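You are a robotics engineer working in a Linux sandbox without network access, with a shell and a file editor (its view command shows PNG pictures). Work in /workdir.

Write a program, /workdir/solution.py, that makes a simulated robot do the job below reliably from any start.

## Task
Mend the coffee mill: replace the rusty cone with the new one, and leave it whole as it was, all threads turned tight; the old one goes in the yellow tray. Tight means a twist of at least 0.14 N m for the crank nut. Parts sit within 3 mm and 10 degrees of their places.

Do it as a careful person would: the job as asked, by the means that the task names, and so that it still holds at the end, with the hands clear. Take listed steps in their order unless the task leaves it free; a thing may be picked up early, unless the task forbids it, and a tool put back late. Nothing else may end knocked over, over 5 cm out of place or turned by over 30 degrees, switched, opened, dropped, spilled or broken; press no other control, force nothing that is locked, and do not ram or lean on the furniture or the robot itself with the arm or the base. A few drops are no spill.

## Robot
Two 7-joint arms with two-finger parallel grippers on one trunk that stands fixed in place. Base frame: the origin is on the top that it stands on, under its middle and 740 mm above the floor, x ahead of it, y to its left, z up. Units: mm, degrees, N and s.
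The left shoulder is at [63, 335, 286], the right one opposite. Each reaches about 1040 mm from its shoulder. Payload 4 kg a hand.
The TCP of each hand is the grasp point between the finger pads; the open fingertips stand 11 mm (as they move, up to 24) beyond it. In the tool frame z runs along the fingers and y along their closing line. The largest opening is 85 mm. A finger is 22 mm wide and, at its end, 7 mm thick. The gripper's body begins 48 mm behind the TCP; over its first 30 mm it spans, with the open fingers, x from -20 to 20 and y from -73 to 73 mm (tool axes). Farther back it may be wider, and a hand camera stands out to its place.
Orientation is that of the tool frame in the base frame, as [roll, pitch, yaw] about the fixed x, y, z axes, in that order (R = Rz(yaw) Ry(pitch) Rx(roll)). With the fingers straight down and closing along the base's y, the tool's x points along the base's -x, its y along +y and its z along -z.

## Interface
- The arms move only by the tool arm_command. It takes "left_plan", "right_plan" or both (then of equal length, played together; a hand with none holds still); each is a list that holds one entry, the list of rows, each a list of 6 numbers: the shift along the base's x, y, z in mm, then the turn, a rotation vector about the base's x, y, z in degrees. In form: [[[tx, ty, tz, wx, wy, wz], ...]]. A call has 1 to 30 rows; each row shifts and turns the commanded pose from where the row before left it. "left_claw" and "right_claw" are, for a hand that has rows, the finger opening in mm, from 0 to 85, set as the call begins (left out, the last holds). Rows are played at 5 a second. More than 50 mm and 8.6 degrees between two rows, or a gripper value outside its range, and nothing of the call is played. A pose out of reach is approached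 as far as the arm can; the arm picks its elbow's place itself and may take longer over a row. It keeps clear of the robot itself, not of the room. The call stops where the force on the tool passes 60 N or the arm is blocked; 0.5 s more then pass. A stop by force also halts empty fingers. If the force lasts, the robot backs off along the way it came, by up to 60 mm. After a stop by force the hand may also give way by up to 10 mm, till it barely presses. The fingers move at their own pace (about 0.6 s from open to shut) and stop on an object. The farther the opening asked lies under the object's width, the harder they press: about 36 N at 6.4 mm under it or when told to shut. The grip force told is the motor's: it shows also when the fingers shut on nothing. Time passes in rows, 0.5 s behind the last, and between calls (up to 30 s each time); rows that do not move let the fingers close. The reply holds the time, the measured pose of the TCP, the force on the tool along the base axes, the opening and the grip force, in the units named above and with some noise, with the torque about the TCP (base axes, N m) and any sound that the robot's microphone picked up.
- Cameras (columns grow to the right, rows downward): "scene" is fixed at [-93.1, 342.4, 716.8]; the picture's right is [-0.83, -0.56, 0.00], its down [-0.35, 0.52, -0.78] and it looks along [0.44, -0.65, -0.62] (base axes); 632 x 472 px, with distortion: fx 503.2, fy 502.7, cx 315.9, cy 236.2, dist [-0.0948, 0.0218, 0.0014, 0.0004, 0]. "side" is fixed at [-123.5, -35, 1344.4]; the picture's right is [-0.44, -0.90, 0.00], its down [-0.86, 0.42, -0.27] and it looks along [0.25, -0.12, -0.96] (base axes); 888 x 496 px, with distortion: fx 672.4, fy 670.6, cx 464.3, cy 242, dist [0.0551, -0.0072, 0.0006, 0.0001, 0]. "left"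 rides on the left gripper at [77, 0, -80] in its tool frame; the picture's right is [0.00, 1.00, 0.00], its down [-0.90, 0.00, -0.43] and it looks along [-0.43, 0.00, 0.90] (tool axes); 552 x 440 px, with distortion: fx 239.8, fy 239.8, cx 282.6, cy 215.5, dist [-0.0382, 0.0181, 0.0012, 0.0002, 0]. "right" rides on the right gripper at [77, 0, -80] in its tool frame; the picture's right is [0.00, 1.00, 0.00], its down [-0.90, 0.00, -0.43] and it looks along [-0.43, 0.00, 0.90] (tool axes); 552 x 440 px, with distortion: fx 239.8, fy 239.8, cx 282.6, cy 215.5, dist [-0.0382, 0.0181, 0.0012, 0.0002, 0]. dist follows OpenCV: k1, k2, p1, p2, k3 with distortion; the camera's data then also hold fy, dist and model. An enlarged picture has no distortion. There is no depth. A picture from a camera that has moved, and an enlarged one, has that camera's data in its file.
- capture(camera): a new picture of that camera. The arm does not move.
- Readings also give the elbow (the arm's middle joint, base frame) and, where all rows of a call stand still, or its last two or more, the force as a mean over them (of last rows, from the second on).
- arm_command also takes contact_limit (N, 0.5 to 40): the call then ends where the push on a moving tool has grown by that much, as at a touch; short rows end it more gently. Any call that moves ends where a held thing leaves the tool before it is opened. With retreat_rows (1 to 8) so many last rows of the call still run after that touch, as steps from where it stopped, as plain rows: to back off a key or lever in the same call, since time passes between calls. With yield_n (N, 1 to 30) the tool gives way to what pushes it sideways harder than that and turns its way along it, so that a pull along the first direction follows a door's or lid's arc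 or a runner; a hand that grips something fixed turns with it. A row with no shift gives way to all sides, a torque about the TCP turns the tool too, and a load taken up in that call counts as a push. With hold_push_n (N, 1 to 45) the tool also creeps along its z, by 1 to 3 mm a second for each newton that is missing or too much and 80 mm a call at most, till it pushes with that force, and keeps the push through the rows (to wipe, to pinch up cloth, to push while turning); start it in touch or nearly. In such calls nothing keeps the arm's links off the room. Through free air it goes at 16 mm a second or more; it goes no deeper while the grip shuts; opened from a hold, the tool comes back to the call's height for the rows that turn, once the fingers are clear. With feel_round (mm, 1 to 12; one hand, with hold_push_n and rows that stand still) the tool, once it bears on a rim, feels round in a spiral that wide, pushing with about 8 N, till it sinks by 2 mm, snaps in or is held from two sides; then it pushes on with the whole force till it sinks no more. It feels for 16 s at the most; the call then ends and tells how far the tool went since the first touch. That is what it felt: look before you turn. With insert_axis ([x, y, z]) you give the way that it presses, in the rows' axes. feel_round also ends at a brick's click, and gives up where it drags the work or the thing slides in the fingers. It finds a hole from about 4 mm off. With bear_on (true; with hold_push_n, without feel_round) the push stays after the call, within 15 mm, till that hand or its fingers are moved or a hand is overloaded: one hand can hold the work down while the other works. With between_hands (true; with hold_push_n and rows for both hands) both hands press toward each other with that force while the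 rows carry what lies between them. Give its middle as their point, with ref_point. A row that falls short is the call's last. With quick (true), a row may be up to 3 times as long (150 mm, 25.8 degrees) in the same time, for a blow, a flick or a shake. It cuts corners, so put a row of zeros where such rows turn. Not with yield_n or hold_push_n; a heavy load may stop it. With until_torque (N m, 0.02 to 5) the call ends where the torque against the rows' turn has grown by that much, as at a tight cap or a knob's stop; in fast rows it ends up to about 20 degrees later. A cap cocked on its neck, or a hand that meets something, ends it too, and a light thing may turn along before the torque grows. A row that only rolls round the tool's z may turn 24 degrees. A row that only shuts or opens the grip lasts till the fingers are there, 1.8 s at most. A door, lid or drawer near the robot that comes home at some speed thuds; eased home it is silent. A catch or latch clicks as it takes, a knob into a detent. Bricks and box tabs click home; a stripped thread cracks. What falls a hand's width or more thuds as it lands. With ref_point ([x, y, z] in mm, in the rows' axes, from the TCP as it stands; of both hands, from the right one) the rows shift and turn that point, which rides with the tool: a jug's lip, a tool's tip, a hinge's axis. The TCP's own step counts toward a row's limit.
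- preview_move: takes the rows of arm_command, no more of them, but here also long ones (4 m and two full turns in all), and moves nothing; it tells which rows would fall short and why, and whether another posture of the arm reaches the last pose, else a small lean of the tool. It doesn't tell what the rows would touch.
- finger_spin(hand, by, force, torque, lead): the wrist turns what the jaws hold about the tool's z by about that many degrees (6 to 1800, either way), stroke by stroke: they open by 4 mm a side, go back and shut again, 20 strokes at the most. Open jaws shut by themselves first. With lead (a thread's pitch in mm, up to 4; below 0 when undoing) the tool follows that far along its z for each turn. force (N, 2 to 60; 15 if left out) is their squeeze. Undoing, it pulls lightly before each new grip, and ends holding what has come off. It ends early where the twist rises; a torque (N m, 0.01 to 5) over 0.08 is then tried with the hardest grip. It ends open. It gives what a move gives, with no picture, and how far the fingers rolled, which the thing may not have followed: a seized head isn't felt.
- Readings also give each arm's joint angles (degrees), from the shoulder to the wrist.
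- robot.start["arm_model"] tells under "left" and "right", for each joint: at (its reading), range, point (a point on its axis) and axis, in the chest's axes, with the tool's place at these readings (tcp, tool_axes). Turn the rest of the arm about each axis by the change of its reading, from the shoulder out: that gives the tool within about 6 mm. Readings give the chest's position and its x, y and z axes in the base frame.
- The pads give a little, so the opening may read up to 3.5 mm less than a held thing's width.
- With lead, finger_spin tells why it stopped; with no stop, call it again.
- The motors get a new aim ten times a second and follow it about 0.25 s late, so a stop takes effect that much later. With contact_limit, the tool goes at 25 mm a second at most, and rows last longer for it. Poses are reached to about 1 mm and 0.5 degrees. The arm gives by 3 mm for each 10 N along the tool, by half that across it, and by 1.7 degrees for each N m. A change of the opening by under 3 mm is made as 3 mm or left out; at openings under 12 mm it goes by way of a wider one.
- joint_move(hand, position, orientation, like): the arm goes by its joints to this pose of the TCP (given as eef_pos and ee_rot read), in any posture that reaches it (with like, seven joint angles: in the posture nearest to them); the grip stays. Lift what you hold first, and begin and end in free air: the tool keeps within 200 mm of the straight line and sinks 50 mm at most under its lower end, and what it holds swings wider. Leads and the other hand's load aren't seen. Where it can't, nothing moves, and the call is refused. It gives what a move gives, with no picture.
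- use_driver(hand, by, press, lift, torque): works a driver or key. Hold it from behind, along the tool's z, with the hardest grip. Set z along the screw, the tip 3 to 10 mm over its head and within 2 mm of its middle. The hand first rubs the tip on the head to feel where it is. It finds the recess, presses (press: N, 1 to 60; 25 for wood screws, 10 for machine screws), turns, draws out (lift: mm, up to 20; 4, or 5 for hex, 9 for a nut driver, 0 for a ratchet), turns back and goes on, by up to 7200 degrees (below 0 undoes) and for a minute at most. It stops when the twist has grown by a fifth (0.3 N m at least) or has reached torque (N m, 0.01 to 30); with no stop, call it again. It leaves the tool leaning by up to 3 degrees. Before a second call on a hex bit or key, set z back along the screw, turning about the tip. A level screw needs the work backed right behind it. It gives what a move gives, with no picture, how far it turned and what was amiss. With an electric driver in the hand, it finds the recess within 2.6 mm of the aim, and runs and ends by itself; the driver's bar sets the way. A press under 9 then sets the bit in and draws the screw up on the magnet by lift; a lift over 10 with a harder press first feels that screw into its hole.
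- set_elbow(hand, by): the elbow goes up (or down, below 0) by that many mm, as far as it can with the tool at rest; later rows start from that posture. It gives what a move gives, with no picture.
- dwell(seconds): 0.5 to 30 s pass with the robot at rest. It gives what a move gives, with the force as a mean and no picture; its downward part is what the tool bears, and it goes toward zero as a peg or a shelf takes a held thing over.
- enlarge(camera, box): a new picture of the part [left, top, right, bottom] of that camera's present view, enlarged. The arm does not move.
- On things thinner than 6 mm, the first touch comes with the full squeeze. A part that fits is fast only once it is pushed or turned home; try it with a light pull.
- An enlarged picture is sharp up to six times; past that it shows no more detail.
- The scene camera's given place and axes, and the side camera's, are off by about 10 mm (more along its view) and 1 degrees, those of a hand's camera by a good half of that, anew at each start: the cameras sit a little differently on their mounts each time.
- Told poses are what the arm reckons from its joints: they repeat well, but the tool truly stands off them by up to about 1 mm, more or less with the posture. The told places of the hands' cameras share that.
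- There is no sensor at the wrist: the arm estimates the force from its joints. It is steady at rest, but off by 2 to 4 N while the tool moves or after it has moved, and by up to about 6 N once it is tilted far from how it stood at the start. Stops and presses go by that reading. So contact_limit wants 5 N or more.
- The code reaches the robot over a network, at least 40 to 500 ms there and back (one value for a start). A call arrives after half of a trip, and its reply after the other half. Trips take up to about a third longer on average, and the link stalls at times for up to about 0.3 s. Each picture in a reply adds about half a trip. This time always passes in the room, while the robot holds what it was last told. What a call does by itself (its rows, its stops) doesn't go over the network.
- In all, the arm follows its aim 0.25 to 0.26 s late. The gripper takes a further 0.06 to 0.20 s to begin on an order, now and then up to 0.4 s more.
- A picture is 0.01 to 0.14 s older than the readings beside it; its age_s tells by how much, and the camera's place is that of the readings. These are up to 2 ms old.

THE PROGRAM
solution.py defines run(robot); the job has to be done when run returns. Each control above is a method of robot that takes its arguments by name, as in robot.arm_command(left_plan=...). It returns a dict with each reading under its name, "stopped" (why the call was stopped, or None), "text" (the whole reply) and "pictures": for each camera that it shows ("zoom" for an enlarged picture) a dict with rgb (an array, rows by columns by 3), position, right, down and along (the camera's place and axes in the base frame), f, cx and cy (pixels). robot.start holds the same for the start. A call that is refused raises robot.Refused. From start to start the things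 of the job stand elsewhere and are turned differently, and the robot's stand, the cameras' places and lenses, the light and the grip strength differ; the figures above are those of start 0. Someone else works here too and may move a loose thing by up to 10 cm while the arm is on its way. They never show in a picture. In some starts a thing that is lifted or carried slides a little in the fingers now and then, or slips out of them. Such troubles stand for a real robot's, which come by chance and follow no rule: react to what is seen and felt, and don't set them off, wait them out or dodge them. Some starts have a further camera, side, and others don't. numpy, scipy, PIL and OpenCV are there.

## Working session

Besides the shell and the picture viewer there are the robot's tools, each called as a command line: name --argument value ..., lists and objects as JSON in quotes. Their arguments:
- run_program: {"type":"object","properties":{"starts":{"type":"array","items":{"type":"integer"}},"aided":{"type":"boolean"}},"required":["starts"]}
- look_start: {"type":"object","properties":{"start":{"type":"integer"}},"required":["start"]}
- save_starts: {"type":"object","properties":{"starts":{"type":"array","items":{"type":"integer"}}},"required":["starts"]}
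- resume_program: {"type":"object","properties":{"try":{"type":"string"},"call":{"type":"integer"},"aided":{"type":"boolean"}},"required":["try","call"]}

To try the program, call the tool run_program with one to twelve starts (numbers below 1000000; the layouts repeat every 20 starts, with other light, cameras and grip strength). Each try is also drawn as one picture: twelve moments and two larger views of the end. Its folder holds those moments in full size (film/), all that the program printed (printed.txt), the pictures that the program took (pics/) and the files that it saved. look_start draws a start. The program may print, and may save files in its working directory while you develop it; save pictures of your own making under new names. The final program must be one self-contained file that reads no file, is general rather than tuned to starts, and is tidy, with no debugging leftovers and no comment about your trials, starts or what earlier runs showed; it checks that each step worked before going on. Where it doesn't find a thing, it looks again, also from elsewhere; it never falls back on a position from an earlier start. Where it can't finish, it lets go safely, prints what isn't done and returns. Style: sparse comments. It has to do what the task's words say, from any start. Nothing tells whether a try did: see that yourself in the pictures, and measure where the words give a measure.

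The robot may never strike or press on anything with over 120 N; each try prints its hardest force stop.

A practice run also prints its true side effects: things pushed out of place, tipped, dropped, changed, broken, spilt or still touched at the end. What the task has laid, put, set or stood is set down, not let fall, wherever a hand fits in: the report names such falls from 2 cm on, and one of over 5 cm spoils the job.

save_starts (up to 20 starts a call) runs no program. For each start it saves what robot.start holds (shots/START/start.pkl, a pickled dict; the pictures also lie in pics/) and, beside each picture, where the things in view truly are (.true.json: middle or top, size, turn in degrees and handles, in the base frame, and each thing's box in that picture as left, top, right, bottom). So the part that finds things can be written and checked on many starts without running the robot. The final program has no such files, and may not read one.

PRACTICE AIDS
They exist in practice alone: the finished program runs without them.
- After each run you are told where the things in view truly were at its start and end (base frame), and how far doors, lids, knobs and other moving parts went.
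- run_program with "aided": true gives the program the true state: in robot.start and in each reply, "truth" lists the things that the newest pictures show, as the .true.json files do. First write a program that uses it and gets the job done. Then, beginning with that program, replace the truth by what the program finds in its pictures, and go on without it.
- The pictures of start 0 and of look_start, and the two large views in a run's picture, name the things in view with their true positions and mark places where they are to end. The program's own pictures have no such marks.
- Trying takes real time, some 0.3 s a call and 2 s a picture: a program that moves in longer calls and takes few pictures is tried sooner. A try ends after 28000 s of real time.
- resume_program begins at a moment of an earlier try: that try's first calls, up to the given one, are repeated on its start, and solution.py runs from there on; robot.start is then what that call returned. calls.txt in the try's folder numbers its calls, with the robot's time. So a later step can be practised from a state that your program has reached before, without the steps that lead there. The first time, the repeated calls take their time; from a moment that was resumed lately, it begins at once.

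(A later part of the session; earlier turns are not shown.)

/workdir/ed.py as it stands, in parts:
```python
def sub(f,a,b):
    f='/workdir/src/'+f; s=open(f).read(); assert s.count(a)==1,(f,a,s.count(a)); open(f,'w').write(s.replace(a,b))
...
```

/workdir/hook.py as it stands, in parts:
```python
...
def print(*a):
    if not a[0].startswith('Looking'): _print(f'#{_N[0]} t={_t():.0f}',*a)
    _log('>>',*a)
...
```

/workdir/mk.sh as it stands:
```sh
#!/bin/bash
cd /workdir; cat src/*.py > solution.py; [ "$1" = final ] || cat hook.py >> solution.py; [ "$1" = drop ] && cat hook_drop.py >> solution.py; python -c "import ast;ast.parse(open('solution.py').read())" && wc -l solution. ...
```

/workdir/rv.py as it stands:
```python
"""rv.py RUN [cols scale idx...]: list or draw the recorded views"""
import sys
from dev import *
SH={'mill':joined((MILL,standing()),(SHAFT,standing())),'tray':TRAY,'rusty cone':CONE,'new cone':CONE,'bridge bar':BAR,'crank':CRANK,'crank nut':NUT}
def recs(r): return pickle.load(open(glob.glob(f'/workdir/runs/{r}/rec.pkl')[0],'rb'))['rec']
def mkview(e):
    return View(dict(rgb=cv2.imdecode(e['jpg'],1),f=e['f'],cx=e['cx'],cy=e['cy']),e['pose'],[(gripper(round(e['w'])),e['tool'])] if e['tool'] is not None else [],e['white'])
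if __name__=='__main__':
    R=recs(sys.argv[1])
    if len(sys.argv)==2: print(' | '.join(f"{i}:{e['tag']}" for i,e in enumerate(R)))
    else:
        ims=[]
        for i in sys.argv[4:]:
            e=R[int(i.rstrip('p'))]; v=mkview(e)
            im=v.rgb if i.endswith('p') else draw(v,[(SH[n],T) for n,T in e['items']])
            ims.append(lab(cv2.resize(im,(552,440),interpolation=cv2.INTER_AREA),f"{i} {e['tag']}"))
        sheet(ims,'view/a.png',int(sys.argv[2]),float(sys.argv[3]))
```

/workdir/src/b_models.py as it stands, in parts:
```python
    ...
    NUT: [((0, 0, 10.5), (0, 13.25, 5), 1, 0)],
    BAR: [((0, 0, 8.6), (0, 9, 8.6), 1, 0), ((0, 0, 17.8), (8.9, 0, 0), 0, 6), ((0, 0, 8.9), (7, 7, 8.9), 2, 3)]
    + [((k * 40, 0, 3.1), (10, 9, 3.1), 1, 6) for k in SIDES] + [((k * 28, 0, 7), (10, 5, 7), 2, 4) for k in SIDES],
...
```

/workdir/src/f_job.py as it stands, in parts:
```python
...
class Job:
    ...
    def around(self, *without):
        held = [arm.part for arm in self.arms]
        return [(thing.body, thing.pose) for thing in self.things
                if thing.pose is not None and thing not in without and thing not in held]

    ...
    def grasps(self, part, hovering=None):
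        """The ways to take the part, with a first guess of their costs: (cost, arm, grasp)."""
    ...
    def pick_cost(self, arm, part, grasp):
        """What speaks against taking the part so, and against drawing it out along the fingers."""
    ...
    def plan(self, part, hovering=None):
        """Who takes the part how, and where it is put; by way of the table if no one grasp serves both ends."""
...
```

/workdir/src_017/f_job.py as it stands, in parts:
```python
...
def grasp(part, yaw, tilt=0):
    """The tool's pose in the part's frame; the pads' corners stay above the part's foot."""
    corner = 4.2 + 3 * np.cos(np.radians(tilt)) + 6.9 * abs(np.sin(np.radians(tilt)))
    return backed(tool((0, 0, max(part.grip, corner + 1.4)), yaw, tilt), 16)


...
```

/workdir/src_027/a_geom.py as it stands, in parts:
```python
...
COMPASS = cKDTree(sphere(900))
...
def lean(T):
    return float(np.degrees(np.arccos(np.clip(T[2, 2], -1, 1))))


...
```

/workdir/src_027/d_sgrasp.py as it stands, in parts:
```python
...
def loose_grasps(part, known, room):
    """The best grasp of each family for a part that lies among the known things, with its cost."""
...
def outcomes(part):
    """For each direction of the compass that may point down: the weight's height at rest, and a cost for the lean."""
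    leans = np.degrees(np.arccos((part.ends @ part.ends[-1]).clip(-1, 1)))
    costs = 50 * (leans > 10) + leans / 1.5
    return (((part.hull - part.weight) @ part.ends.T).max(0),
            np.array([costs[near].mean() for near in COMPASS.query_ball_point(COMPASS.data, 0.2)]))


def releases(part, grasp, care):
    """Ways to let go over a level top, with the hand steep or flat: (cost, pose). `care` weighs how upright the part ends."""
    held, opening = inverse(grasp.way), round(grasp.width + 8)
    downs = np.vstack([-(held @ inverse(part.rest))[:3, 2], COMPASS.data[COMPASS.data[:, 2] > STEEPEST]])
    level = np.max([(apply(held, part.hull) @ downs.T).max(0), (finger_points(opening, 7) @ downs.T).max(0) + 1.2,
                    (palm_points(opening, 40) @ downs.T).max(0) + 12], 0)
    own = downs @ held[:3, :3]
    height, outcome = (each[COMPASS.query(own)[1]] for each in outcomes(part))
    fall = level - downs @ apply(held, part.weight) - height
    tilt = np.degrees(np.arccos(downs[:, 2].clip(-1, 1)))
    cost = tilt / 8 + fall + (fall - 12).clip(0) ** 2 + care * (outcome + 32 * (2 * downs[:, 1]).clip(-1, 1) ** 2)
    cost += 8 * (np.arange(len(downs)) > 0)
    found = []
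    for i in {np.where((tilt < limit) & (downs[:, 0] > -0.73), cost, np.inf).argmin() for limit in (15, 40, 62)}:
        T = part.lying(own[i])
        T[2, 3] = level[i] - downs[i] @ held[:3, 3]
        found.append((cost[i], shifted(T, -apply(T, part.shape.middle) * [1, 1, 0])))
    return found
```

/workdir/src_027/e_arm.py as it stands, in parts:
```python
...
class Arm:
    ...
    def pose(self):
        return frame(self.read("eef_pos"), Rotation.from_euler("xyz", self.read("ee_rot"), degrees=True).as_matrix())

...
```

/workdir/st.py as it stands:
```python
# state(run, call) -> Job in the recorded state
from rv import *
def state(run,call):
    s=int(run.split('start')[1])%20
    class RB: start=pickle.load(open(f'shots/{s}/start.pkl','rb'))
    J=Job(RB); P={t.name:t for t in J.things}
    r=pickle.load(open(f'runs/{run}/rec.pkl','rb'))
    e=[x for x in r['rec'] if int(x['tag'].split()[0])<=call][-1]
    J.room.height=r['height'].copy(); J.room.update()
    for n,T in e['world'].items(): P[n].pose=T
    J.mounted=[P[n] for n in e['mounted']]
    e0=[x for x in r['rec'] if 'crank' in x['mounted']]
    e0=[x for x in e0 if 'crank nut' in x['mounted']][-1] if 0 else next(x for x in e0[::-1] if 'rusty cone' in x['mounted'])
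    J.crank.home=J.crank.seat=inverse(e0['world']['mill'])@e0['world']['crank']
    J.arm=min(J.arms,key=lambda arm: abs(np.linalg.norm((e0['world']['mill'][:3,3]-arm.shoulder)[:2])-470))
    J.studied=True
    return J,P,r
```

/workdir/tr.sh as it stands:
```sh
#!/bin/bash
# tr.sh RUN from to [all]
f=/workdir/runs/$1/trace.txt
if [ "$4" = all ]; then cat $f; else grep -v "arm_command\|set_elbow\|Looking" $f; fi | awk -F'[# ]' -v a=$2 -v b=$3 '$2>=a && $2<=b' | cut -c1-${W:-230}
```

```bash
cd /workdir; cat > /tmp/e.py <<'EOF'
from ed import *
sub('b_models.py','((0, 0, 17.8), (8.9, 0, 0), 0, 6)','((0, 0, 18.1), (8.9, 0, 0), 0, 4)')
sub('d_sgrasp.py','''    cost = tilt / 8 + fall + (fall - 12).clip(0) ** 2 + care * (outcome + 32 * (2 * downs[:, 1]).clip(-1, 1) ** 2)
''','''    # With a finger under it, a part mostly tumbles back to how it lay.
    before = outcomes(part)[1][COMPASS.query(-part.pose[2, :3])[1]]
    outcome = outcome + (2 * downs[:, 1]).clip(-1, 1) ** 2 * (12 + 0.6 * (before - outcome).clip(0))
    cost = tilt / 8 + fall + (fall - 12).clip(0) ** 2 + care * outcome
''')
EOF
python /tmp/e.py; ./mk.sh drop; cat > /tmp/t.py <<'EOF'
from st import *
for run,call in (('029_start38',470),('029_start38',425),('029_start38',319),('029_start38',1439-15),('028_start58',220),('028_start58',345)):
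    J,P,r=state(run,call); part=J.bar
    if part in J.mounted: J.mounted.remove(part)
    p=J.plan(part); print(run,call,round(lean(part.pose)),p.arm.name,p.grasp.kind,'->',round(lean(p.pose)),[(round(cc),round(lean(l)),round(180-lean(l@p.grasp.way))) for cc,l in releases(part,p.grasp,1.0)])
EOF
python /tmp/t.py; W=230 ./tr.sh 029_start85 504 534 all | cut -c1-260;  W=300 ./tr.sh 029_start85 604 617 all | cut -c1-300
```

```text
2151 solution.py
029_start38 470 91 left (1, 270, 0) -> 43 [(118, 90, 0), (56, 53, 37), (19, 43, 47)]
029_start38 425 90 right (1, 280, 1) -> 45 [(21, 36, 44), (119, 80, 0), (30, 45, 36)]
029_start38 319 113 left (5, 210, 1) -> 41 [(124, 91, 29), (103, 41, 54), (187, 87, 14)]
029_start38 1424 180 left (3, 190, 0) -> 177 [(179, 177, 8)]
028_start58 220 173 right (3, 190, 1) -> 176 [(180, 176, 11), (178, 140, 41)]
028_start58 345 90 right (1, 270, 0) -> 43 [(118, 90, 0), (56, 53, 37), (19, 43, 47)]
#504 t=516    joint_move right {'position': [330.0, -170.1, 450.3], 'orientation': [-179.9, -8.2, 0.2], 'like': [-101.4, 4.9, -137.5, 84.3, 8.0, 92.5, -35.0]} [329.9, -170.1, 450.4] [-180.0, -8.3, 0.1] F [0.5, 0.3, -2.3] M 0.13 w 
#504 t=520 >> Trouble: the right arm has no clear way.
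#504 t=520 plan crank (-59.1,-115.8,9.6 y0.2 l77.4) right kind (2, 220, 1) at [ 8.   0.  16.1] w 12 27 picktilt 45 aside (223.2,138.4,9.5 y-3.3 l88.9) puttilt 37
#506 t=520    arm_command right {'right_plan': 21, 'right_claw': 27.0} [-6.1, -106.2, 81.5] [163.0, 42.1, -10.5] F [2.6, -0.9, -3.9] M -0.2 w 27.5 el [86.0, -42.1, 592.1] q7 -9.1  []
#507 t=526 relook crank [4.2000e-01 4.2171e+02] (-59.1,-115.5,10.3 y-0.1 l77.5) TRUE [-20.0, -134.0, 12.0] y1.0 t77
#507 t=526 plan crank (-59.1,-115.5,10.3 y-0.1 l77.5) right kind (2, 220, 1) at [ 8.   0.  16.1] w 12 27 picktilt 45 aside (223.2,138.4,9.5 y-3.3 l88.9) puttilt 37
#509 t=526    arm_command right {'right_plan': 1, 'right_claw': 27.0} [-6.0, -106.2, 81.5] [163.0, 42.0, -11.0] F [2.8, -1.0, -4.4] M -0.18 w 27.5 el [87.0, -42.0, 592.0] q7 -9.0  []
#510 t=528    arm_command right {'right_plan': 2} [-35.1, -113.9, 51.7] [162.8, 42.1, -11.0] F [1.7, -0.5, -2.4] M -0.01 w 27.5 el [77.9, -15.9, 566.0] q7 -3.1  []
#511 t=529    arm_command right {'right_plan': 1} [-34.6, -112.4, 49.2] [163.0, 42.1, -11.0] F [2.3, -0.1, -3.3] M 0.03 w 27.5 el [78.0, -14.0, 564.0] q7 -2.7  []
#512 t=530    arm_command right {'right_plan': 1} [-35.4, -113.2, 48.3] [163.0, 42.1, -11.0] F [2.2, 0.4, -3.1] M 0.05 w 27.5 el [78.0, -13.1, 563.0] q7 -2.4  []
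#513 t=530 relook crank [3.8000e-01 4.1324e+02] (-59.1,-115.5,10.0 y-0.1 l78.0) TRUE [-20.0, -134.0, 12.0] y1.0 t77
#514 t=530    arm_command right {'right_plan': 1} [-35.0, -114.2, 48.5] [163.9, 42.1, -10.4] F [1.8, 1.0, -2.5] M 0.08 w 27.5 el [80.0, -13.9, 564.1] q7 -1.1  []
#515 t=532    arm_command right {'right_plan': 1} [-34.4, -112.7, 48.3] [164.0, 42.1, -10.3] F [1.8, 0.3, -2.6] M 0.0 w 27.5 el [79.0, -13.9, 563.9] q7 -1.4  []
#516 t=533    arm_command right {'right_plan': 7, 'contact_limit': 10} [-50.2, -116.3, 31.3] [163.9, 42.1, -10.4] F [2.3, -0.8, -3.4] M -0.11 w 27.5 el [67.9, 3.2, 543.9] q7 2.8  ["right hand out of reach, approached as far as the
#517 t=535    arm_command right {'right_plan': 8} [-2.6, -104.9, 81.7] [164.0, 42.1, -10.3] F [0.6, -0.3, -4.1] M 0.0 w 27.5 el [79.0, -37.0, 588.1] q7 -6.6  []
#517 t=537 >> Trouble: the fingers met something on the way to the crank.
#517 t=537 plan crank (-59.1,-115.5,10.0 y-0.1 l78.0) right kind (2, 220, 1) at [ 8.   0.  16.1] w 12 27 picktilt 45 aside (223.2,138.4,9.5 y-3.3 l88.9) puttilt 37
#519 t=537    arm_command right {'right_plan': 8, 'right_claw': 27.0} [-5.8, -107.3, 78.1] [163.7, 42.3, -10.4] F [3.4, 0.1, -2.8] M -0.03 w 27.5 el [79.0, -34.0, 585.1] q7 -5.9  []
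#520 t=540    set_elbow right {'by': 200} [-5.8, -107.3, 77.8] [163.7, 42.3, -10.4] F [2.9, 0.2, -3.6] M -0.09 w 27.5 el [123.0, -58.1, 600.9] q7 -12.3  ['right hand out of reach, approached as far as the arm can: row 1']
#521 t=541 relook crank [4.3000e-01 4.9982e+02] (-59.0,-115.5,10.3 y-0.2 l77.1) TRUE [-20.0, -134.0, 12.0] y1.0 t77
#521 t=541 plan crank (-59.0,-115.5,10.3 y-0.2 l77.1) right kind (2, 220, 1) at [ 8.   0.  16.1] w 12 27 picktilt 45 aside (223.2,138.4,9.5 y-3.3 l88.9) puttilt 37
#522 t=541   preview right hand would fall short: row 1 (row 1: the arm would meet the robot's body; short by 7.0 mm and 0.0 degrees; no clear posture reaches the last pose from here; it does with the tool turned by [0.0, -15.0, 3
#522 t=541 >> Trouble: the crank calls for another grasp.
#522 t=541 plan crank (-59.0,-115.5,10.3 y-0.2 l77.1) right kind (2, 220, 1) at [ 8.   0.  16.1] w 12 27 picktilt 45 aside (223.2,138.4,9.5 y-3.3 l88.9) puttilt 37
#524 t=541    arm_command right {'right_plan': 8, 'right_claw': 27.0} [-5.3, -105.5, 77.8] [162.4, 41.9, -11.3] F [2.2, -0.6, -4.1] M 0.06 w 27.5 el [97.0, -43.0, 592.0] q7 -10.5  []
#525 t=545 relook crank [4.1000e-01 4.2466e+02] (-59.1,-115.5,10.3 y-0.0 l77.3) TRUE [-20.0, -134.0, 12.0] y1.0 t77
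#525 t=545 plan crank (-59.1,-115.5,10.3 y-0.0 l77.3) right kind (2, 220, 1) at [ 8.   0.  16.1] w 12 27 picktilt 45 aside (223.2,138.4,9.5 y-3.3 l88.9) puttilt 37
#526 t=545   preview right hand would fall short: row 1 (row 1: the arm would meet the robot's body; short by 7.0 mm and 0.0 degrees; no clear posture reaches the last pose from here; it does with the tool turned by [0.0, -15.0, 3
#526 t=545 >> Trouble: the crank calls for another grasp.
#526 t=545 plan crank (-59.1,-115.5,10.3 y-0.0 l77.3) right kind (2, 220, 1) at [ 8.   0.  16.1] w 12 27 picktilt 45 aside (223.2,138.4,9.5 y-3.3 l88.9) puttilt 37
#528 t=545    arm_command right {'right_plan': 14, 'right_claw': 27.0} [-6.4, -105.5, 78.2] [162.7, 42.3, -11.2] F [1.6, -1.6, -4.1] M -0.08 w 27.5 el [97.1, -42.0, 590.9] q7 -9.8  []
#529 t=550 relook crank [4.2000e-01 4.2292e+02] (-59.1,-115.4,10.3 y-0.2 l77.4) TRUE [-20.0, -134.0, 12.0] y1.0 t77
#529 t=550 plan crank (-59.1,-115.4,10.3 y-0.2 l77.4) right kind (2, 220, 1) at [ 8.   0.  16.1] w 12 27 picktilt 45 aside (223.2,138.4,9.5 y-3.3 l88.9) puttilt 37
#530 t=550   preview right hand would fall short: row 1 (row 1: the arm would meet the robot's body; short by 6.0 mm and 0.0 degrees; no clear posture reaches the last pose from here; it does with the tool turned by [0.0, -15.0, 3
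#530 t=550 >> Trouble: the crank calls for another grasp.
#530 t=550 plan crank (-59.1,-115.4,10.3 y-0.2 l77.4) right kind (2, 220, 1) at [ 8.   0.  16.1] w 12 27 picktilt 45 aside (223.2,138.4,9.5 y-3.3 l88.9) puttilt 37
#532 t=550    arm_command right {'right_plan': 8, 'right_claw': 27.0} [-5.0, -106.5, 77.6] [162.8, 42.2, -11.3] F [1.9, -1.2, -3.4] M -0.07 w 27.5 el [100.0, -43.1, 592.1] q7 -9.6  []
#533 t=554 relook crank [4.2000e-01 4.9573e+02] (-59.1,-115.7,10.3 y0.2 l77.3) TRUE [-20.0, -134.0, 12.0] y1.0 t77
#533 t=554 >> Trouble: no hand can get at the crank.
#533 t=554 plan rusty cone (181.8,-23.8,50.0 y-86.9 l0.0) left kind (0, 0, 0) at [ 0.   0.  16.1] w 17.5 32 picktilt 0 tray (205.6,-238.6,4.0 y-132.6 l0.0) puttilt 0
#604 t=680    arm_command right {'right_plan': 15, 'right_claw': 27.0} [-13.9, -104.2, 85.5] [165.5, 32.3, -7.3] F [2.9, 0.4, -4.3] M 0.08 w 27.5 el [47.0, -89.0, 630.9] q7 -21.7  []
#605 t=685 relook crank [4.1000e-01 4.2258e+02] (-58.9,-115.7,10.4 y0.1 l77.4) TRUE [-20.0, -134.0, 12.0] y1.0 t77
#605 t=685 plan crank (-58.9,-115.7,10.4 y0.1 l77.4) right kind (2, 220, 1) at [ 8.   0.  16.1] w 12 27 picktilt 45 aside (223.4,137.9,9.5 y-3.3 l88.9) puttilt 37
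#607 t=685    arm_command right {'right_plan': 2, 'right_claw': 27.0} [-5.6, -105.2, 78.9] [163.3, 41.7, -10.8] F [1.0, -0.4, -3.9] M -0.03 w 27.5 el [91.3, -44.1, 593.1] q7 -9.4  []
#608 t=687    arm_command right {'right_plan': 2} [-34.2, -113.0, 48.6] [163.2, 41.6, -10.8] F [1.9, 0.7, -2.6] M 0.06 w 27.5 el [77.8, -15.2, 564.9] q7 -2.8  []
#609 t=688 relook crank [4.0000e-01 4.1984e+02] (-59.0,-115.5,9.8 y-0.1 l77.5) TRUE [-20.0, -134.0, 12.0] y1.0 t77
#610 t=688    arm_command right {'right_plan': 1} [-34.5, -112.1, 47.7] [163.3, 41.6, -10.8] F [2.5, 0.1, -3.0] M -0.03 w 27.5 el [77.8, -15.2, 564.9] q7 -2.8  []
#611 t=690    arm_command right {'right_plan': 1} [-34.0, -113.0, 47.7] [163.3, 41.6, -10.8] F [2.0, 0.5, -2.3] M -0.01 w 27.5 el [79.1, -15.2, 565.1] q7 -2.5  []
#612 t=690    arm_command right {'right_plan': 8, 'contact_limit': 10} [-51.3, -118.2, 30.3] [163.3, 41.6, -10.8] F [2.2, -0.3, -4.8] M 0.0 w 27.5 el [58.9, 5.1, 541.1] q7 2.6  ["right hand out of reach, approached as far as the arm can: row 8 (row 8: the arm would meet the robot's body; short by 3.
#613 t=692    arm_command right {'right_plan': 8} [-4.0, -106.3, 80.6] [163.3, 41.6, -10.8] F [0.7, 0.8, -4.2] M 0.03 w 27.5 el [71.9, -34.1, 585.0] q7 -6.8  []
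#613 t=695 >> Trouble: the fingers met something on the way to the crank.
#613 t=695 plan crank (-59.0,-115.5,9.8 y-0.1 l77.5) right kind (2, 220, 1) at [ 8.   0.  16.1] w 12 27 picktilt 45 aside (223.4,137.9,9.5 y-3.3 l88.9) puttilt 37
#615 t=695    arm_command right {'right_plan': 8, 'right_claw': 27.0} [-6.6, -106.1, 77.8] [163.3, 41.7, -10.8] F [0.9, 0.2, -2.3] M 0.01 w 27.5 el [70.0, -31.0, 582.0] q7 -6.2  []
#616 t=698    set_elbow right {'by': 200} [-6.2, -105.8, 78.2] [163.3, 41.8, -10.8] F [1.8, -0.9, -3.5] M -0.17 w 27.5 el [158.1, -78.7, 609.1] q7 -19.4  ['right hand out of reach, approached as far as the arm can: row 1']
#617 t=700 relook crank [4.100e-01 4.245e+02] (-58.9,-115.5,10.5 y-0.1 l77.5) TRUE [-20.0, -134.0, 12.0] y1.0 t77
#617 t=700 >> Stopping, as no hand can get at the crank. Not done: fit the new cone, fit the bridge bar, fit the crank, fit the crank nut, tighten the nut.
```

```bash
cd /workdir; sed -i 's/(12 + 0.6 \* (before - outcome).clip(0))/(10 + 0.5 * (before - outcome).clip(0))/' src/d_sgrasp.py; ./mk.sh drop; cat > /tmp/t.py <<'EOF'
from st import *
for run,call in (('029_start38',470),('029_start38',319),('029_start38',1439-15),('028_start58',220)):
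    J,P,r=state(run,call); part=J.bar
    if part in J.mounted: J.mounted.remove(part)
    p=J.plan(part); print(run,call,round(lean(part.pose)),p.arm.name,p.grasp.kind,'->',round(lean(p.pose)),[(round(cc),round(lean(l)),round(180-lean(l@p.grasp.way))) for cc,l in releases(part,p.grasp,1.0)])
EOF
python /tmp/t.py
```

```text
2151 solution.py
029_start38 470 91 left (1, 270, 0) -> 43 [(118, 90, 0), (56, 53, 37), (19, 43, 47)]
029_start38 319 113 left (5, 210, 1) -> 41 [(90, 41, 54), (187, 87, 14), (121, 61, 36)]
029_start38 1424 180 left (3, 190, 0) -> 136 [(177, 141, 40), (172, 136, 45), (179, 177, 8)]
028_start58 220 173 right (0, 190, 1) -> 176 [(180, 176, 11), (176, 142, 37), (169, 140, 41)]
```

run_program --starts '[38,58,21,37,55,86]' --aided true

```text
start 38: the program ran to its end; ended at 1055 s after 589 calls; force stops 0; side effects: none; picture: runs/030_start38/film.png
truly, at the start (base frame, mm): coffee mill middle [217.0, 109.0, 63.0], turned -34.0 degrees; new cone middle [322.0, 11.0, 17.0], turned 99.0 degrees; bridge bar middle [217.0, 109.0, 93.0], turned -34.0 degrees; mill crank middle [195.0, 75.0, 121.0], turned -124.0 degrees; crank nut middle [217.0, 109.0, 125.0], turned -34.0 degrees; rusty cone middle [217.0, 109.0, 67.0], turned -34.0 degrees; scrap top [371.0, -118.0, 4.0], turned -47.0 degrees; leaflet middle [523.0, 175.0, 133.0], turned -64.0 degrees; fondue lid middle [251.0, 381.0, 15.0], turned -45.0 degrees; splash guard middle [360.0, 448.0, 12.0], turned -45.0 degrees; yellow tray middle [371.0, -118.0, 11.0], turned -47.0 degrees; white fondue fork middle [151.0, 503.0, 15.0], turned 45.0 degrees; yellow fondue fork middle [126.0, 478.0, 15.0], turned 45.0 degrees; blue fondue fork middle [177.0, 528.0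, 15.0], turned 45.0 degrees; green fondue fork middle [202.0, 554.0, 15.0], turned 45.0 degrees
truly, at the end (base frame, mm): coffee mill middle [217.0, 109.0, 63.0], turned -34.0 degrees; new cone middle [217.0, 108.0, 67.0], turned -155.0 degrees; bridge bar middle [217.0, 108.0, 93.0], turned 146.0 degrees; mill crank middle [194.0, 76.0, 121.0], turned -126.0 degrees; crank nut middle [217.0, 109.0, 125.0], turned 22.0 degrees; rusty cone middle [377.0, -125.0, 21.0], turned 36.0 degrees; scrap top [380.0, -129.0, 4.0], turned -44.0 degrees; yellow tray middle [380.0, -129.0, 11.0], turned -44.0 degrees; leaflet middle [523.0, 175.0, 133.0], turned -64.0 degrees
#215 t=292 Trouble: the bridge bar slipped out of the fingers.
#351 t=494 Trouble: the crank slipped out of the fingers.
#583 t=1048 The nut stands at 114.0 mm and has borne 0.35 N m.
#587 t=1052 The mill is mended.
real 1148 MB 449 cpu 196

start 58: the program ran to its end; ended at 983 s after 514 calls; force stops 0; side effects: none; picture: runs/030_start58/film.png
truly, at the start (base frame, mm): coffee mill middle [217.0, 109.0, 63.0], turned -34.0 degrees; new cone middle [322.0, 11.0, 17.0], turned 99.0 degrees; bridge bar middle [217.0, 109.0, 93.0], turned -34.0 degrees; mill crank middle [195.0, 75.0, 121.0], turned -124.0 degrees; crank nut middle [217.0, 109.0, 125.0], turned -34.0 degrees; rusty cone middle [217.0, 109.0, 67.0], turned -34.0 degrees; scrap top [371.0, -118.0, 4.0], turned -47.0 degrees; leaflet middle [523.0, 175.0, 133.0], turned -64.0 degrees; yellow tray middle [371.0, -118.0, 11.0], turned -47.0 degrees; fondue lid middle [251.0, 381.0, 15.0], turned -45.0 degrees; splash guard middle [360.0, 448.0, 12.0], turned -45.0 degrees
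truly, at the end (base frame, mm): coffee mill middle [217.0, 109.0, 63.0], turned -34.0 degrees; new cone middle [217.0, 108.0, 67.0], turned -155.0 degrees; bridge bar middle [217.0, 109.0, 93.0], turned -34.0 degrees; mill crank middle [194.0, 77.0, 121.0], turned -127.0 degrees; crank nut middle [217.0, 109.0, 125.0], turned -69.0 degrees; rusty cone middle [372.0, -117.0, 21.0], turned -120.0 degrees; scrap top [371.0, -118.0, 4.0], turned -47.0 degrees; yellow tray middle [371.0, -118.0, 11.0], turned -47.0 degrees; leaflet middle [523.0, 175.0, 133.0], turned -64.0 degrees
#200 t=307 Trouble: the bridge bar slipped out of the fingers.
#346 t=555 Trouble: the crank slipped out of the fingers.
#508 t=975 The nut stands at 113.6 mm and has borne 0.35 N m.
#512 t=979 The mill is mended.
real 1065 MB 434 cpu 129

start 21: the program ran to its end; ended at 409 s after 263 calls; force stops 0; side effects: none; picture: runs/030_start21/film.png
truly, at the start (base frame, mm): coffee mill middle [187.0, 28.0, 63.0], turned -80.0 degrees; new cone middle [265.0, 142.0, 17.0], turned -106.0 degrees; bridge bar middle [187.0, 28.0, 93.0], turned -80.0 degrees; mill crank middle [147.0, 21.0, 121.0], turned -170.0 degrees; crank nut middle [187.0, 28.0, 125.0], turned -80.0 degrees; rusty cone middle [187.0, 28.0, 67.0], turned -80.0 degrees; scrap top [264.0, -216.0, 4.0], turned -125.0 degrees; leaflet middle [494.0, -172.0, 133.0], turned -99.0 degrees; fondue lid middle [497.0, 242.0, 15.0], turned -90.0 degrees; yellow fondue fork middle [476.0, 399.0, 15.0], turned 0.0 degrees; white fondue fork middle [512.0, 399.0, 15.0], turned 0.0 degrees; yellow tray middle [264.0, -216.0, 11.0], turned -125.0 degrees; blue fondue fork middle [548.0, 399.0, 15.0], turned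 0.0 degrees; splash guard middle [622.0, 212.0, 12.0], turned -90.0 degrees; green fondue fork middle [584.0, 399.0, 15.0], turned 0.0 degrees; fork rest middle [532.0, 392.0, 6.0], turned -90.0 degrees
truly, at the end (base frame, mm): coffee mill middle [187.0, 28.0, 63.0], turned -80.0 degrees; new cone middle [267.0, 143.0, 17.0], turned -106.0 degrees; bridge bar middle [283.0, 95.0, 9.0], turned -41.0 degrees; mill crank middle [168.0, 188.0, 19.0], turned -140.0 degrees; crank nut middle [345.0, 81.0, 10.0], turned -44.0 degrees; rusty cone middle [367.0, 148.0, 17.0], turned -119.0 degrees; scrap top [264.0, -216.0, 4.0], turned -125.0 degrees; fondue lid middle [497.0, 242.0, 15.0], turned -90.0 degrees; leaflet middle [494.0, -172.0, 133.0], turned -99.0 degrees; yellow tray middle [264.0, -216.0, 11.0], turned -125.0 degrees; yellow fondue fork middle [476.0, 399.0, 15.0], turned 0.0 degrees; white fondue fork middle [512.0, 399.0, 15.0], turned 0.0 degrees; splash guard middle [622.0, 212.0, 12.0], turned -90.0 degrees; blue fondue fork middle [548.0, 399.0, 15.0], turned 0.0 degrees
#194 t=282 Trouble: the bridge bar slipped out of the fingers.
#217 t=316 Trouble: no hand can get at the bridge bar.
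#261 t=392 Stopping, as no hand can get at the bridge bar. Not done: put the rusty cone in the tray, fit the new cone, fit the bridge bar, fit the crank, fit the crank nut, tighten the nut.
real 498 MB 492 cpu 74

start 37: the program ran to its end; ended at 952 s after 550 calls; force stops 0; side effects: none; picture: runs/030_start37/film.png
truly, at the start (base frame, mm): coffee mill middle [260.0, 17.0, 63.0], turned 22.0 degrees; new cone middle [209.0, 183.0, 17.0], turned 51.0 degrees; bridge bar middle [260.0, 17.0, 93.0], turned 22.0 degrees; mill crank middle [275.0, -20.0, 121.0], turned -67.0 degrees; crank nut middle [260.0, 17.0, 125.0], turned 22.0 degrees; rusty cone middle [260.0, 17.0, 67.0], turned 22.0 degrees; scrap top [406.0, -62.0, 4.0], turned -45.0 degrees; leaflet middle [556.0, 121.0, 133.0], turned -63.0 degrees; yellow tray middle [406.0, -62.0, 11.0], turned -45.0 degrees; fondue lid middle [251.0, 381.0, 15.0], turned -45.0 degrees; splash guard middle [360.0, 448.0, 12.0], turned -45.0 degrees
truly, at the end (base frame, mm): coffee mill middle [260.0, 17.0, 63.0], turned 22.0 degrees; new cone middle [260.0, 17.0, 67.0], turned 25.0 degrees; bridge bar middle [260.0, 17.0, 93.0], turned 23.0 degrees; mill crank middle [274.0, -20.0, 121.0], turned -70.0 degrees; crank nut middle [260.0, 17.0, 125.0], turned -3.0 degrees; rusty cone middle [406.0, -61.0, 21.0], turned -51.0 degrees; scrap top [406.0, -62.0, 4.0], turned -45.0 degrees; yellow tray middle [406.0, -62.0, 11.0], turned -45.0 degrees; leaflet middle [556.0, 121.0, 133.0], turned -63.0 degrees
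#190 t=252 Trouble: the crank slipped out of the fingers.
#344 t=482 Trouble: the bridge bar slipped out of the fingers.
#544 t=946 The nut stands at 114.8 mm and has borne 0.35 N m.
#548 t=948 The mill is mended.
real 1092 MB 476 cpu 152

start 55: the program ran to its end; ended at 971 s after 501 calls; force stops 0; side effects: none; picture: runs/030_start55/film.png
truly, at the start (base frame, mm): coffee mill middle [213.0, -10.0, 63.0], turned -45.0 degrees; new cone middle [322.0, 158.0, 17.0], turned 131.0 degrees; bridge bar middle [213.0, -10.0, 93.0], turned -45.0 degrees; mill crank middle [185.0, -38.0, 121.0], turned -135.0 degrees; crank nut middle [213.0, -10.0, 125.0], turned -45.0 degrees; rusty cone middle [213.0, -10.0, 67.0], turned -45.0 degrees; scrap top [242.0, -205.0, 4.0], turned -119.0 degrees; leaflet middle [530.0, -159.0, 133.0], turned -108.0 degrees; yellow tray middle [242.0, -205.0, 11.0], turned -119.0 degrees; fondue lid middle [497.0, 242.0, 15.0], turned -90.0 degrees
truly, at the end (base frame, mm): coffee mill middle [213.0, -10.0, 63.0], turned -45.0 degrees; new cone middle [213.0, -9.0, 67.0], turned -164.0 degrees; bridge bar middle [214.0, -10.0, 93.0], turned 135.0 degrees; mill crank middle [185.0, -37.0, 121.0], turned -136.0 degrees; crank nut middle [213.0, -10.0, 125.0], turned -129.0 degrees; rusty cone middle [243.0, -205.0, 21.0], turned -125.0 degrees; scrap top [242.0, -205.0, 4.0], turned -119.0 degrees; yellow tray middle [242.0, -205.0, 11.0], turned -119.0 degrees; leaflet middle [530.0, -159.0, 133.0], turned -108.0 degrees
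#194 t=309 Trouble: the bridge bar slipped out of the fingers.
#333 t=528 Trouble: the crank was not where it had been.
#396 t=647 Trouble: the crank nut slipped out of the fingers.
#495 t=962 The nut stands at 115.6 mm and has borne 0.35 N m.
#499 t=966 The mill is mended.
real 1049 MB 387 cpu 115

start 86: the program ran to its end; ended at 1145 s after 648 calls; force stops 0; side effects: none; picture: runs/030_start86/film.png
truly, at the start (base frame, mm): coffee mill middle [158.0, -118.0, 63.0], turned -122.0 degrees; new cone middle [289.0, -61.0, 17.0], turned 124.0 degrees; bridge bar middle [158.0, -118.0, 93.0], turned -122.0 degrees; mill crank middle [124.0, -97.0, 121.0], turned 149.0 degrees; crank nut middle [158.0, -118.0, 125.0], turned -122.0 degrees; rusty cone middle [158.0, -118.0, 67.0], turned -122.0 degrees; scrap top [218.0, -373.0, 4.0], turned -103.0 degrees; splash guard middle [572.0, 12.0, 12.0], turned -90.0 degrees; fondue lid middle [447.0, 42.0, 15.0], turned -90.0 degrees; green fondue fork middle [534.0, 199.0, 15.0], turned 0.0 degrees; blue fondue fork middle [498.0, 199.0, 15.0], turned 0.0 degrees; fondue pot middle [652.0, 147.0, 28.0], turned -90.0 degrees; white fondue fork middle [462.0, 199.0, 15.0], turned 0.0 degrees; yellow fondue fork middle [426.0, 199.0, 15.0], turned 0.0 degrees; fork rest middle [482.0, 192.0, 6.0], turned -90.0 degrees; leaflet middle [487.0, -315.0, 133.0], turned -107.0 degrees
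truly, at the end (base frame, mm): coffee mill middle [158.0, -118.0, 63.0], turned -122.0 degrees; new cone middle [157.0, -118.0, 67.0], turned 83.0 degrees; bridge bar middle [158.0, -119.0, 93.0], turned -122.0 degrees; mill crank middle [124.0, -97.0, 121.0], turned 148.0 degrees; crank nut middle [158.0, -118.0, 125.0], turned -174.0 degrees; rusty cone middle [219.0, -374.0, 21.0], turned -97.0 degrees; scrap top [218.0, -373.0, 4.0], turned -103.0 degrees; yellow tray middle [218.0, -373.0, 11.0], turned -103.0 degrees; leaflet middle [487.0, -315.0, 133.0], turned -107.0 degrees
#209 t=290 Trouble: the bridge bar slipped out of the fingers.
#437 t=630 Trouble: the crank slipped out of the fingers.
#642 t=1137 The nut stands at 115.0 mm and has borne 0.35 N m.
#646 t=1141 The mill is mended.
real 1250 MB 474 cpu 217
```

```bash
cd /workdir; W=230 ./tr.sh 030_start21 186 263 | cut -c1-230; cat > /tmp/t.py <<'EOF'
from st import *
J,P,r=state('030_start21',262); part=J.bar
print(part.pose.round(1))
from collections import Counter
lg=loose_grasps(part,J.around(part),J.room); print(len(lg))
for c,a,g in sorted(J.grasps(part),key=lambda o:o[0])[:14]: print(round(c),a.name,g.kind,round(J.pick_cost(a,part,g)))
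e=[x for x in r['rec'] if 'hunt' in x['tag']][-1]
cv2.imwrite('view/b.png',mkview(e).rgb[...,::-1])
EOF
python /tmp/t.py
```

```text
#190 t=277 plan bridge bar (187.1,28.2,83.9 y-80.0 l0.0) right kind (0, 0, 180) at [-0.5  0.  16.7] w 18 33 picktilt 0 aside (367.1,168.2,0.0 y-60.0 l0.0) puttilt 0
#192 t=279 FORCED DROP bridge bar (237.6,79.3,112.2 y-74.0 l0.1)
#194 t=282 >> Trouble: the bridge bar slipped out of the fingers.
#203 t=288 hunt bridge bar 0.00 353 (288.7,102.0,8.6 y-40.6 l76.1) [283.   95.4  10.7] TRUE [283.0, 95.0, 9.0] y-41.0 t90
#210 t=299 hunt bridge bar 1.01 353 (289.4,102.6,8.7 y-40.8 l91.3) [283.6  95.9   8.5] TRUE [283.0, 95.0, 9.0] y-41.0 t90
#217 t=316 hunt bridge bar 1.06 356 (289.5,102.3,8.8 y-40.8 l89.3) [283.7  95.6   8.9] TRUE [283.0, 95.0, 9.0] y-41.0 t90
#217 t=316 >> Trouble: no hand can get at the bridge bar.
#217 t=316 plan rusty cone (187.1,28.2,49.9 y-80.0 l0.0) right kind (0, 0, 0) at [ 0.   0.  16.1] w 17.5 32 picktilt 0 aside (367.3,148.6,0.0 y-120.0 l0.0) puttilt 0
#220 t=336 examine mill q=0.60 col=0.83 (186.7,28.2,-0.3 y-80.1 l0.0) from (187.1,28.2,-0.1 y-80.0 l0.0) TRUE [187.0, 28.0, 63.0] y-80.0 t0
#220 t=336 plan rusty cone (186.7,28.2,49.7 y-80.1 l0.0) right kind (0, 0, 0) at [ 0.   0.  16.1] w 17.5 32 picktilt 0 aside (366.9,148.6,0.0 y-120.0 l0.0) puttilt 0
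#224 t=339 examine mill q=0.59 col=0.83 (186.8,28.1,-0.2 y-80.1 l0.0) from (186.7,28.2,-0.3 y-80.1 l0.0) TRUE [187.0, 28.0, 63.0] y-80.0 t0
#229 t=350 plan rusty cone (186.8,28.1,49.8 y-80.1 l0.0) right kind (0, 0, 0) at [-0.4  0.  16.3] w 17.5 32 picktilt 0 aside (367.0,148.5,0.0 y-120.0 l0.0) puttilt 0
#234 t=354 hold rusty cone ok=True q=0.53 shift [-0.22 -0.03 -0.17] turn [0.  1.  0.1] (368.0,147.6,34.2 y-119.9 l0.8) TRUE [367.0, 148.0, 51.0] y-120.0 t0
#239 t=361 examine rusty cone q=0.61 col=0.95 (367.7,148.3,0.0 y-120.4 l0.0) from (367.0,148.5,0.0 y-120.0 l0.0) TRUE [367.0, 148.0, 17.0] y-119.0 t0
#246 t=364 hunt bridge bar 0.00 398 (252.3,62.2,55.8 y86.1 l102.1) [261.  63.  54.] TRUE [283.0, 95.0, 9.0] y-41.0 t90
#253 t=375 hunt bridge bar 1.14 432 (288.9,101.9,7.9 y-41.0 l90.3) [283.1  95.2   7.9] TRUE [283.0, 95.0, 9.0] y-41.0 t90
#261 t=392 hunt bridge bar 1.09 492 (289.3,102.3,9.3 y-40.8 l90.3) [283.4  95.6   9.2] TRUE [283.0, 95.0, 9.0] y-41.0 t90
#261 t=392 >> Stopping, as no hand can get at the bridge bar. Not done: put the rusty cone in the tray, fit the new cone, fit the bridge bar, fit the crank, fit the crank nut, tighten the nut.
[[  0.8   0.   -0.7 289.5]
 [ -0.7   0.   -0.8 102.3]
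 [ -0.    1.    0.    9.2]
 [  0.    0.    0.    1. ]]
74
6 right (2, 180, 0) 1000
7 right (2, 170, 0) 1000
8 right (2, 160, 0) 1000
8 right (2, 200, 1) 1000
8 right (2, 190, 1) 1000
9 right (2, 180, 1) 1000
11 right (2, 190, 0) 1000
11 right (5, 180, 0) 1000
12 right (5, 170, 0) 1000
12 right (5, 200, 1) 1000
12 right (5, 190, 1) 1000
12 right (2, 210, 1) 1000
12 right (2, 150, 0) 1000
13 right (5, 160, 0) 1000
```

View /workdir/view/b.png

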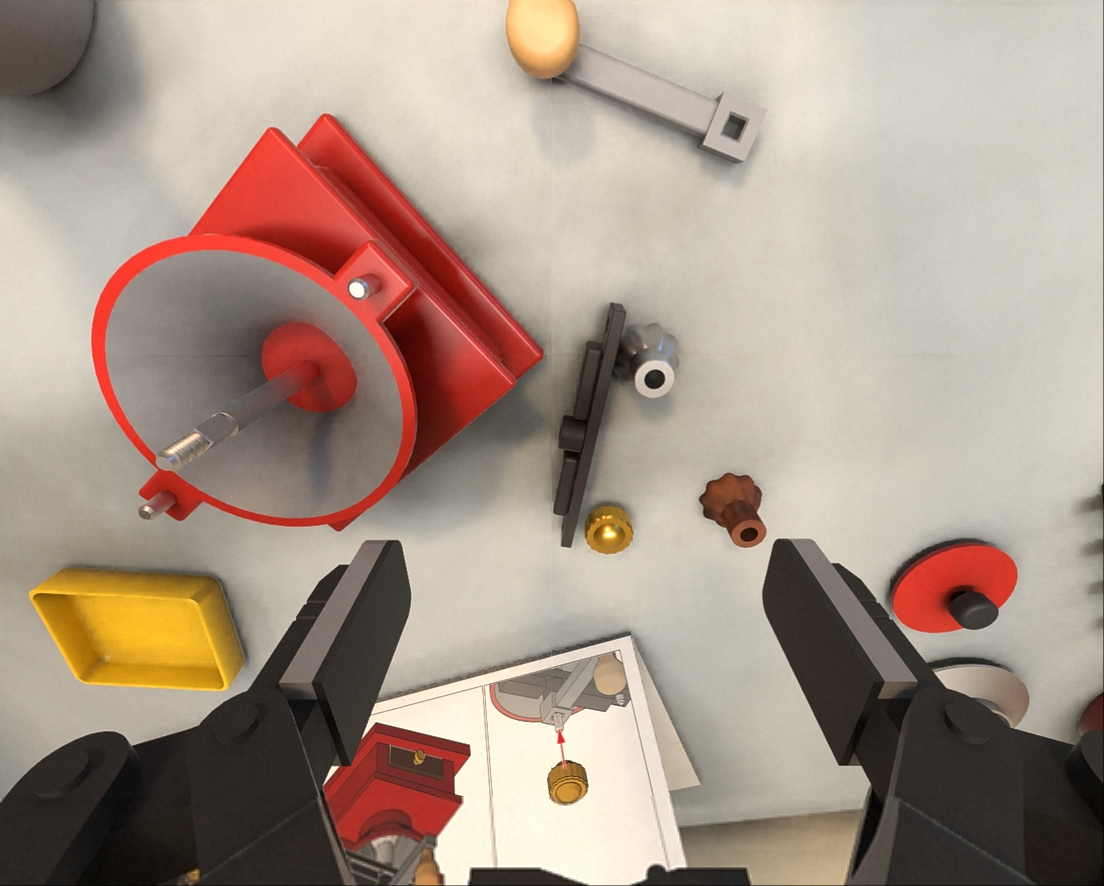

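```bash
cd /workdir && wc -l src/*.py && cat mk.sh && grep -n "def pick_cost" -A60 src/f_job.py src/e_arm.py src/d_sgrasp.py | head -120
```

```text
   235 src/a_geom.py
   163 src/b_models.py
   251 src/c_vision.py
   136 src/c_wfind.py
   108 src/d_room.py
    99 src/d_sgrasp.py
   249 src/e_arm.py
   815 src/f_job.py
  2056 total
#!/bin/bash
cd /workdir; cat src/*.py > solution.py; [ "$1" = final ] || cat hook.py >> solution.py; [ "$1" = drop ] && cat hook_drop.py >> solution.py; python -c "import ast;ast.parse(open('solution.py').read())" && wc -l solution.py
src/f_job.py:345:    def pick_cost(self, arm, part, grasp):
src/f_job.py-346-        """What speaks against taking the part so, and against drawing it out along the fingers."""
src/f_job.py-347-        if arm.part:
src/f_job.py-348-            return 0.0
src/f_job.py-349-        T = part.pose @ grasp.way
src/f_job.py-350-        way_out = np.array([shifted(part.pose, -T[:3, 2] * by) for by in range(6, 70, 8)])
src/f_job.py-351-        if part not in self.mounted and clearance(swept(way_out, part.points), self.around(part), 0).min() < -1.5:
src/f_job.py-352-            return INFEASIBLE
src/f_job.py-353-        return self.cost(arm, T[None], grasp.opening, self.around(), (0, 7, 15, 25, 38, 52, HOVER), most=STRETCH)[0]
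src/f_job.py-354-
src/f_job.py-355-    def put_costs(self, arm, part, grasp, target, lying):
src/f_job.py-356-        poses, prior = self.places(part, target, lying)
src/f_job.py-357-        if not len(poses):
src/f_job.py-358-            return poses, prior
src/f_job.py-359-        if target == "aside" and (part is self.due() or not grasp.plain):
src/f_job.py-360-            prior = prior + self.sequel(part, poses)
src/f_job.py-361-        tools, known = poses @ grasp.way, [] if target == "mill" else self.around(part)
src/f_job.py-362-        slide = slide_off(tools[0]) @ tools[0, :3, :3]
src/f_job.py-363-        return poses, self.cost(arm, tools, round(grasp.width + 8), known, (0, 25, 48, HOVER), prior, slide)
src/f_job.py-364-
src/f_job.py-365-    def plan(self, part, hovering=None):
src/f_job.py-366-        """Who takes the part how, and where it is put; by way of the table if no one grasp serves both ends."""
src/f_job.py-367-        where, options = self.destination(part), []
src/f_job.py-368-        stalls = sum(abs(leaning - lean(part.pose)) < 15 for _, leaning in part.tried[:-1 if self.holder else None])
src/f_job.py-369-        for cost, arm, grasp in self.grasps(part, hovering):
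src/f_job.py-370-            if where == "mill" and grasp.plain and arm is self.arm:
src/f_job.py-371-                options.append((cost, arm, grasp, where, None))
src/f_job.py-372-            for target in ("tray", "aside") if where == "tray" else ("aside",):
src/f_job.py-373-                for last, lying in releases(part, grasp, 0.1 if target == "tray" else 1.0):
src/f_job.py-374-                    idle = abs(lean(lying) - lean(part.pose)) < 22
src/f_job.py-375-                    options.append((cost + last + 30 * (target != where) + 25 * stalls * idle, arm, grasp, target, lying))
src/f_job.py-376-        best, least, served, picks = None, INFEASIBLE, [], {}
src/f_job.py-377-        for cost, arm, grasp, target, lying in sorted(options, key=lambda option: option[0]):
src/f_job.py-378-            key = arm, grasp.kind, target, lying is None or round(lean(lying @ grasp.way))
src/f_job.py-379-            if cost >= least or len(served) > (30 if best else 150):
src/f_job.py-380-                break
src/f_job.py-381-            if served.count(key) > 2:
src/f_job.py-382-                continue
src/f_job.py-383-            if (arm, id(grasp)) not in picks:
src/f_job.py-384-                picks[arm, id(grasp)] = self.pick_cost(arm, part, grasp)
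src/f_job.py-385-            cost += picks[arm, id(grasp)]
src/f_job.py-386-            if cost < least:
src/f_job.py-387-                served.append(key)
src/f_job.py-388-                poses, costs = self.put_costs(arm, part, grasp, target, lying)
src/f_job.py-389-                if cost + costs.min(initial=INFEASIBLE) < least:
src/f_job.py-390-                    best, least = Plan(arm, grasp, target, poses[costs.argmin()]), cost + costs.min()
src/f_job.py-391-        if not best:
src/f_job.py-392-            raise Beyond(f"no hand can get at the {part.name}")
src/f_job.py-393-        return best
src/f_job.py-394-
src/f_job.py-395-    # taking and putting
src/f_job.py-396-
src/f_job.py-397-    def take(self, part):
src/f_job.py-398-        base = self.mill if part in self.mounted else part
src/f_job.py-399-        arm, grasp, _, _ = self.plan(part)
src/f_job.py-400-        self.travel(arm, backed(part.pose @ grasp.way, HOVER), grasp.opening)
src/f_job.py-401-        self.look_again(arm, base)
src/f_job.py-402-        taker, grasp, _, _ = self.plan(part, arm)
src/f_job.py-403-        goal = part.pose @ grasp.way
src/f_job.py-404-        if taker is not arm or askew(goal, arm.pose) > 25 or not arm.reaches([goal]):
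src/f_job.py-405-            self.barred.append(backed(arm.aim, -HOVER))
```

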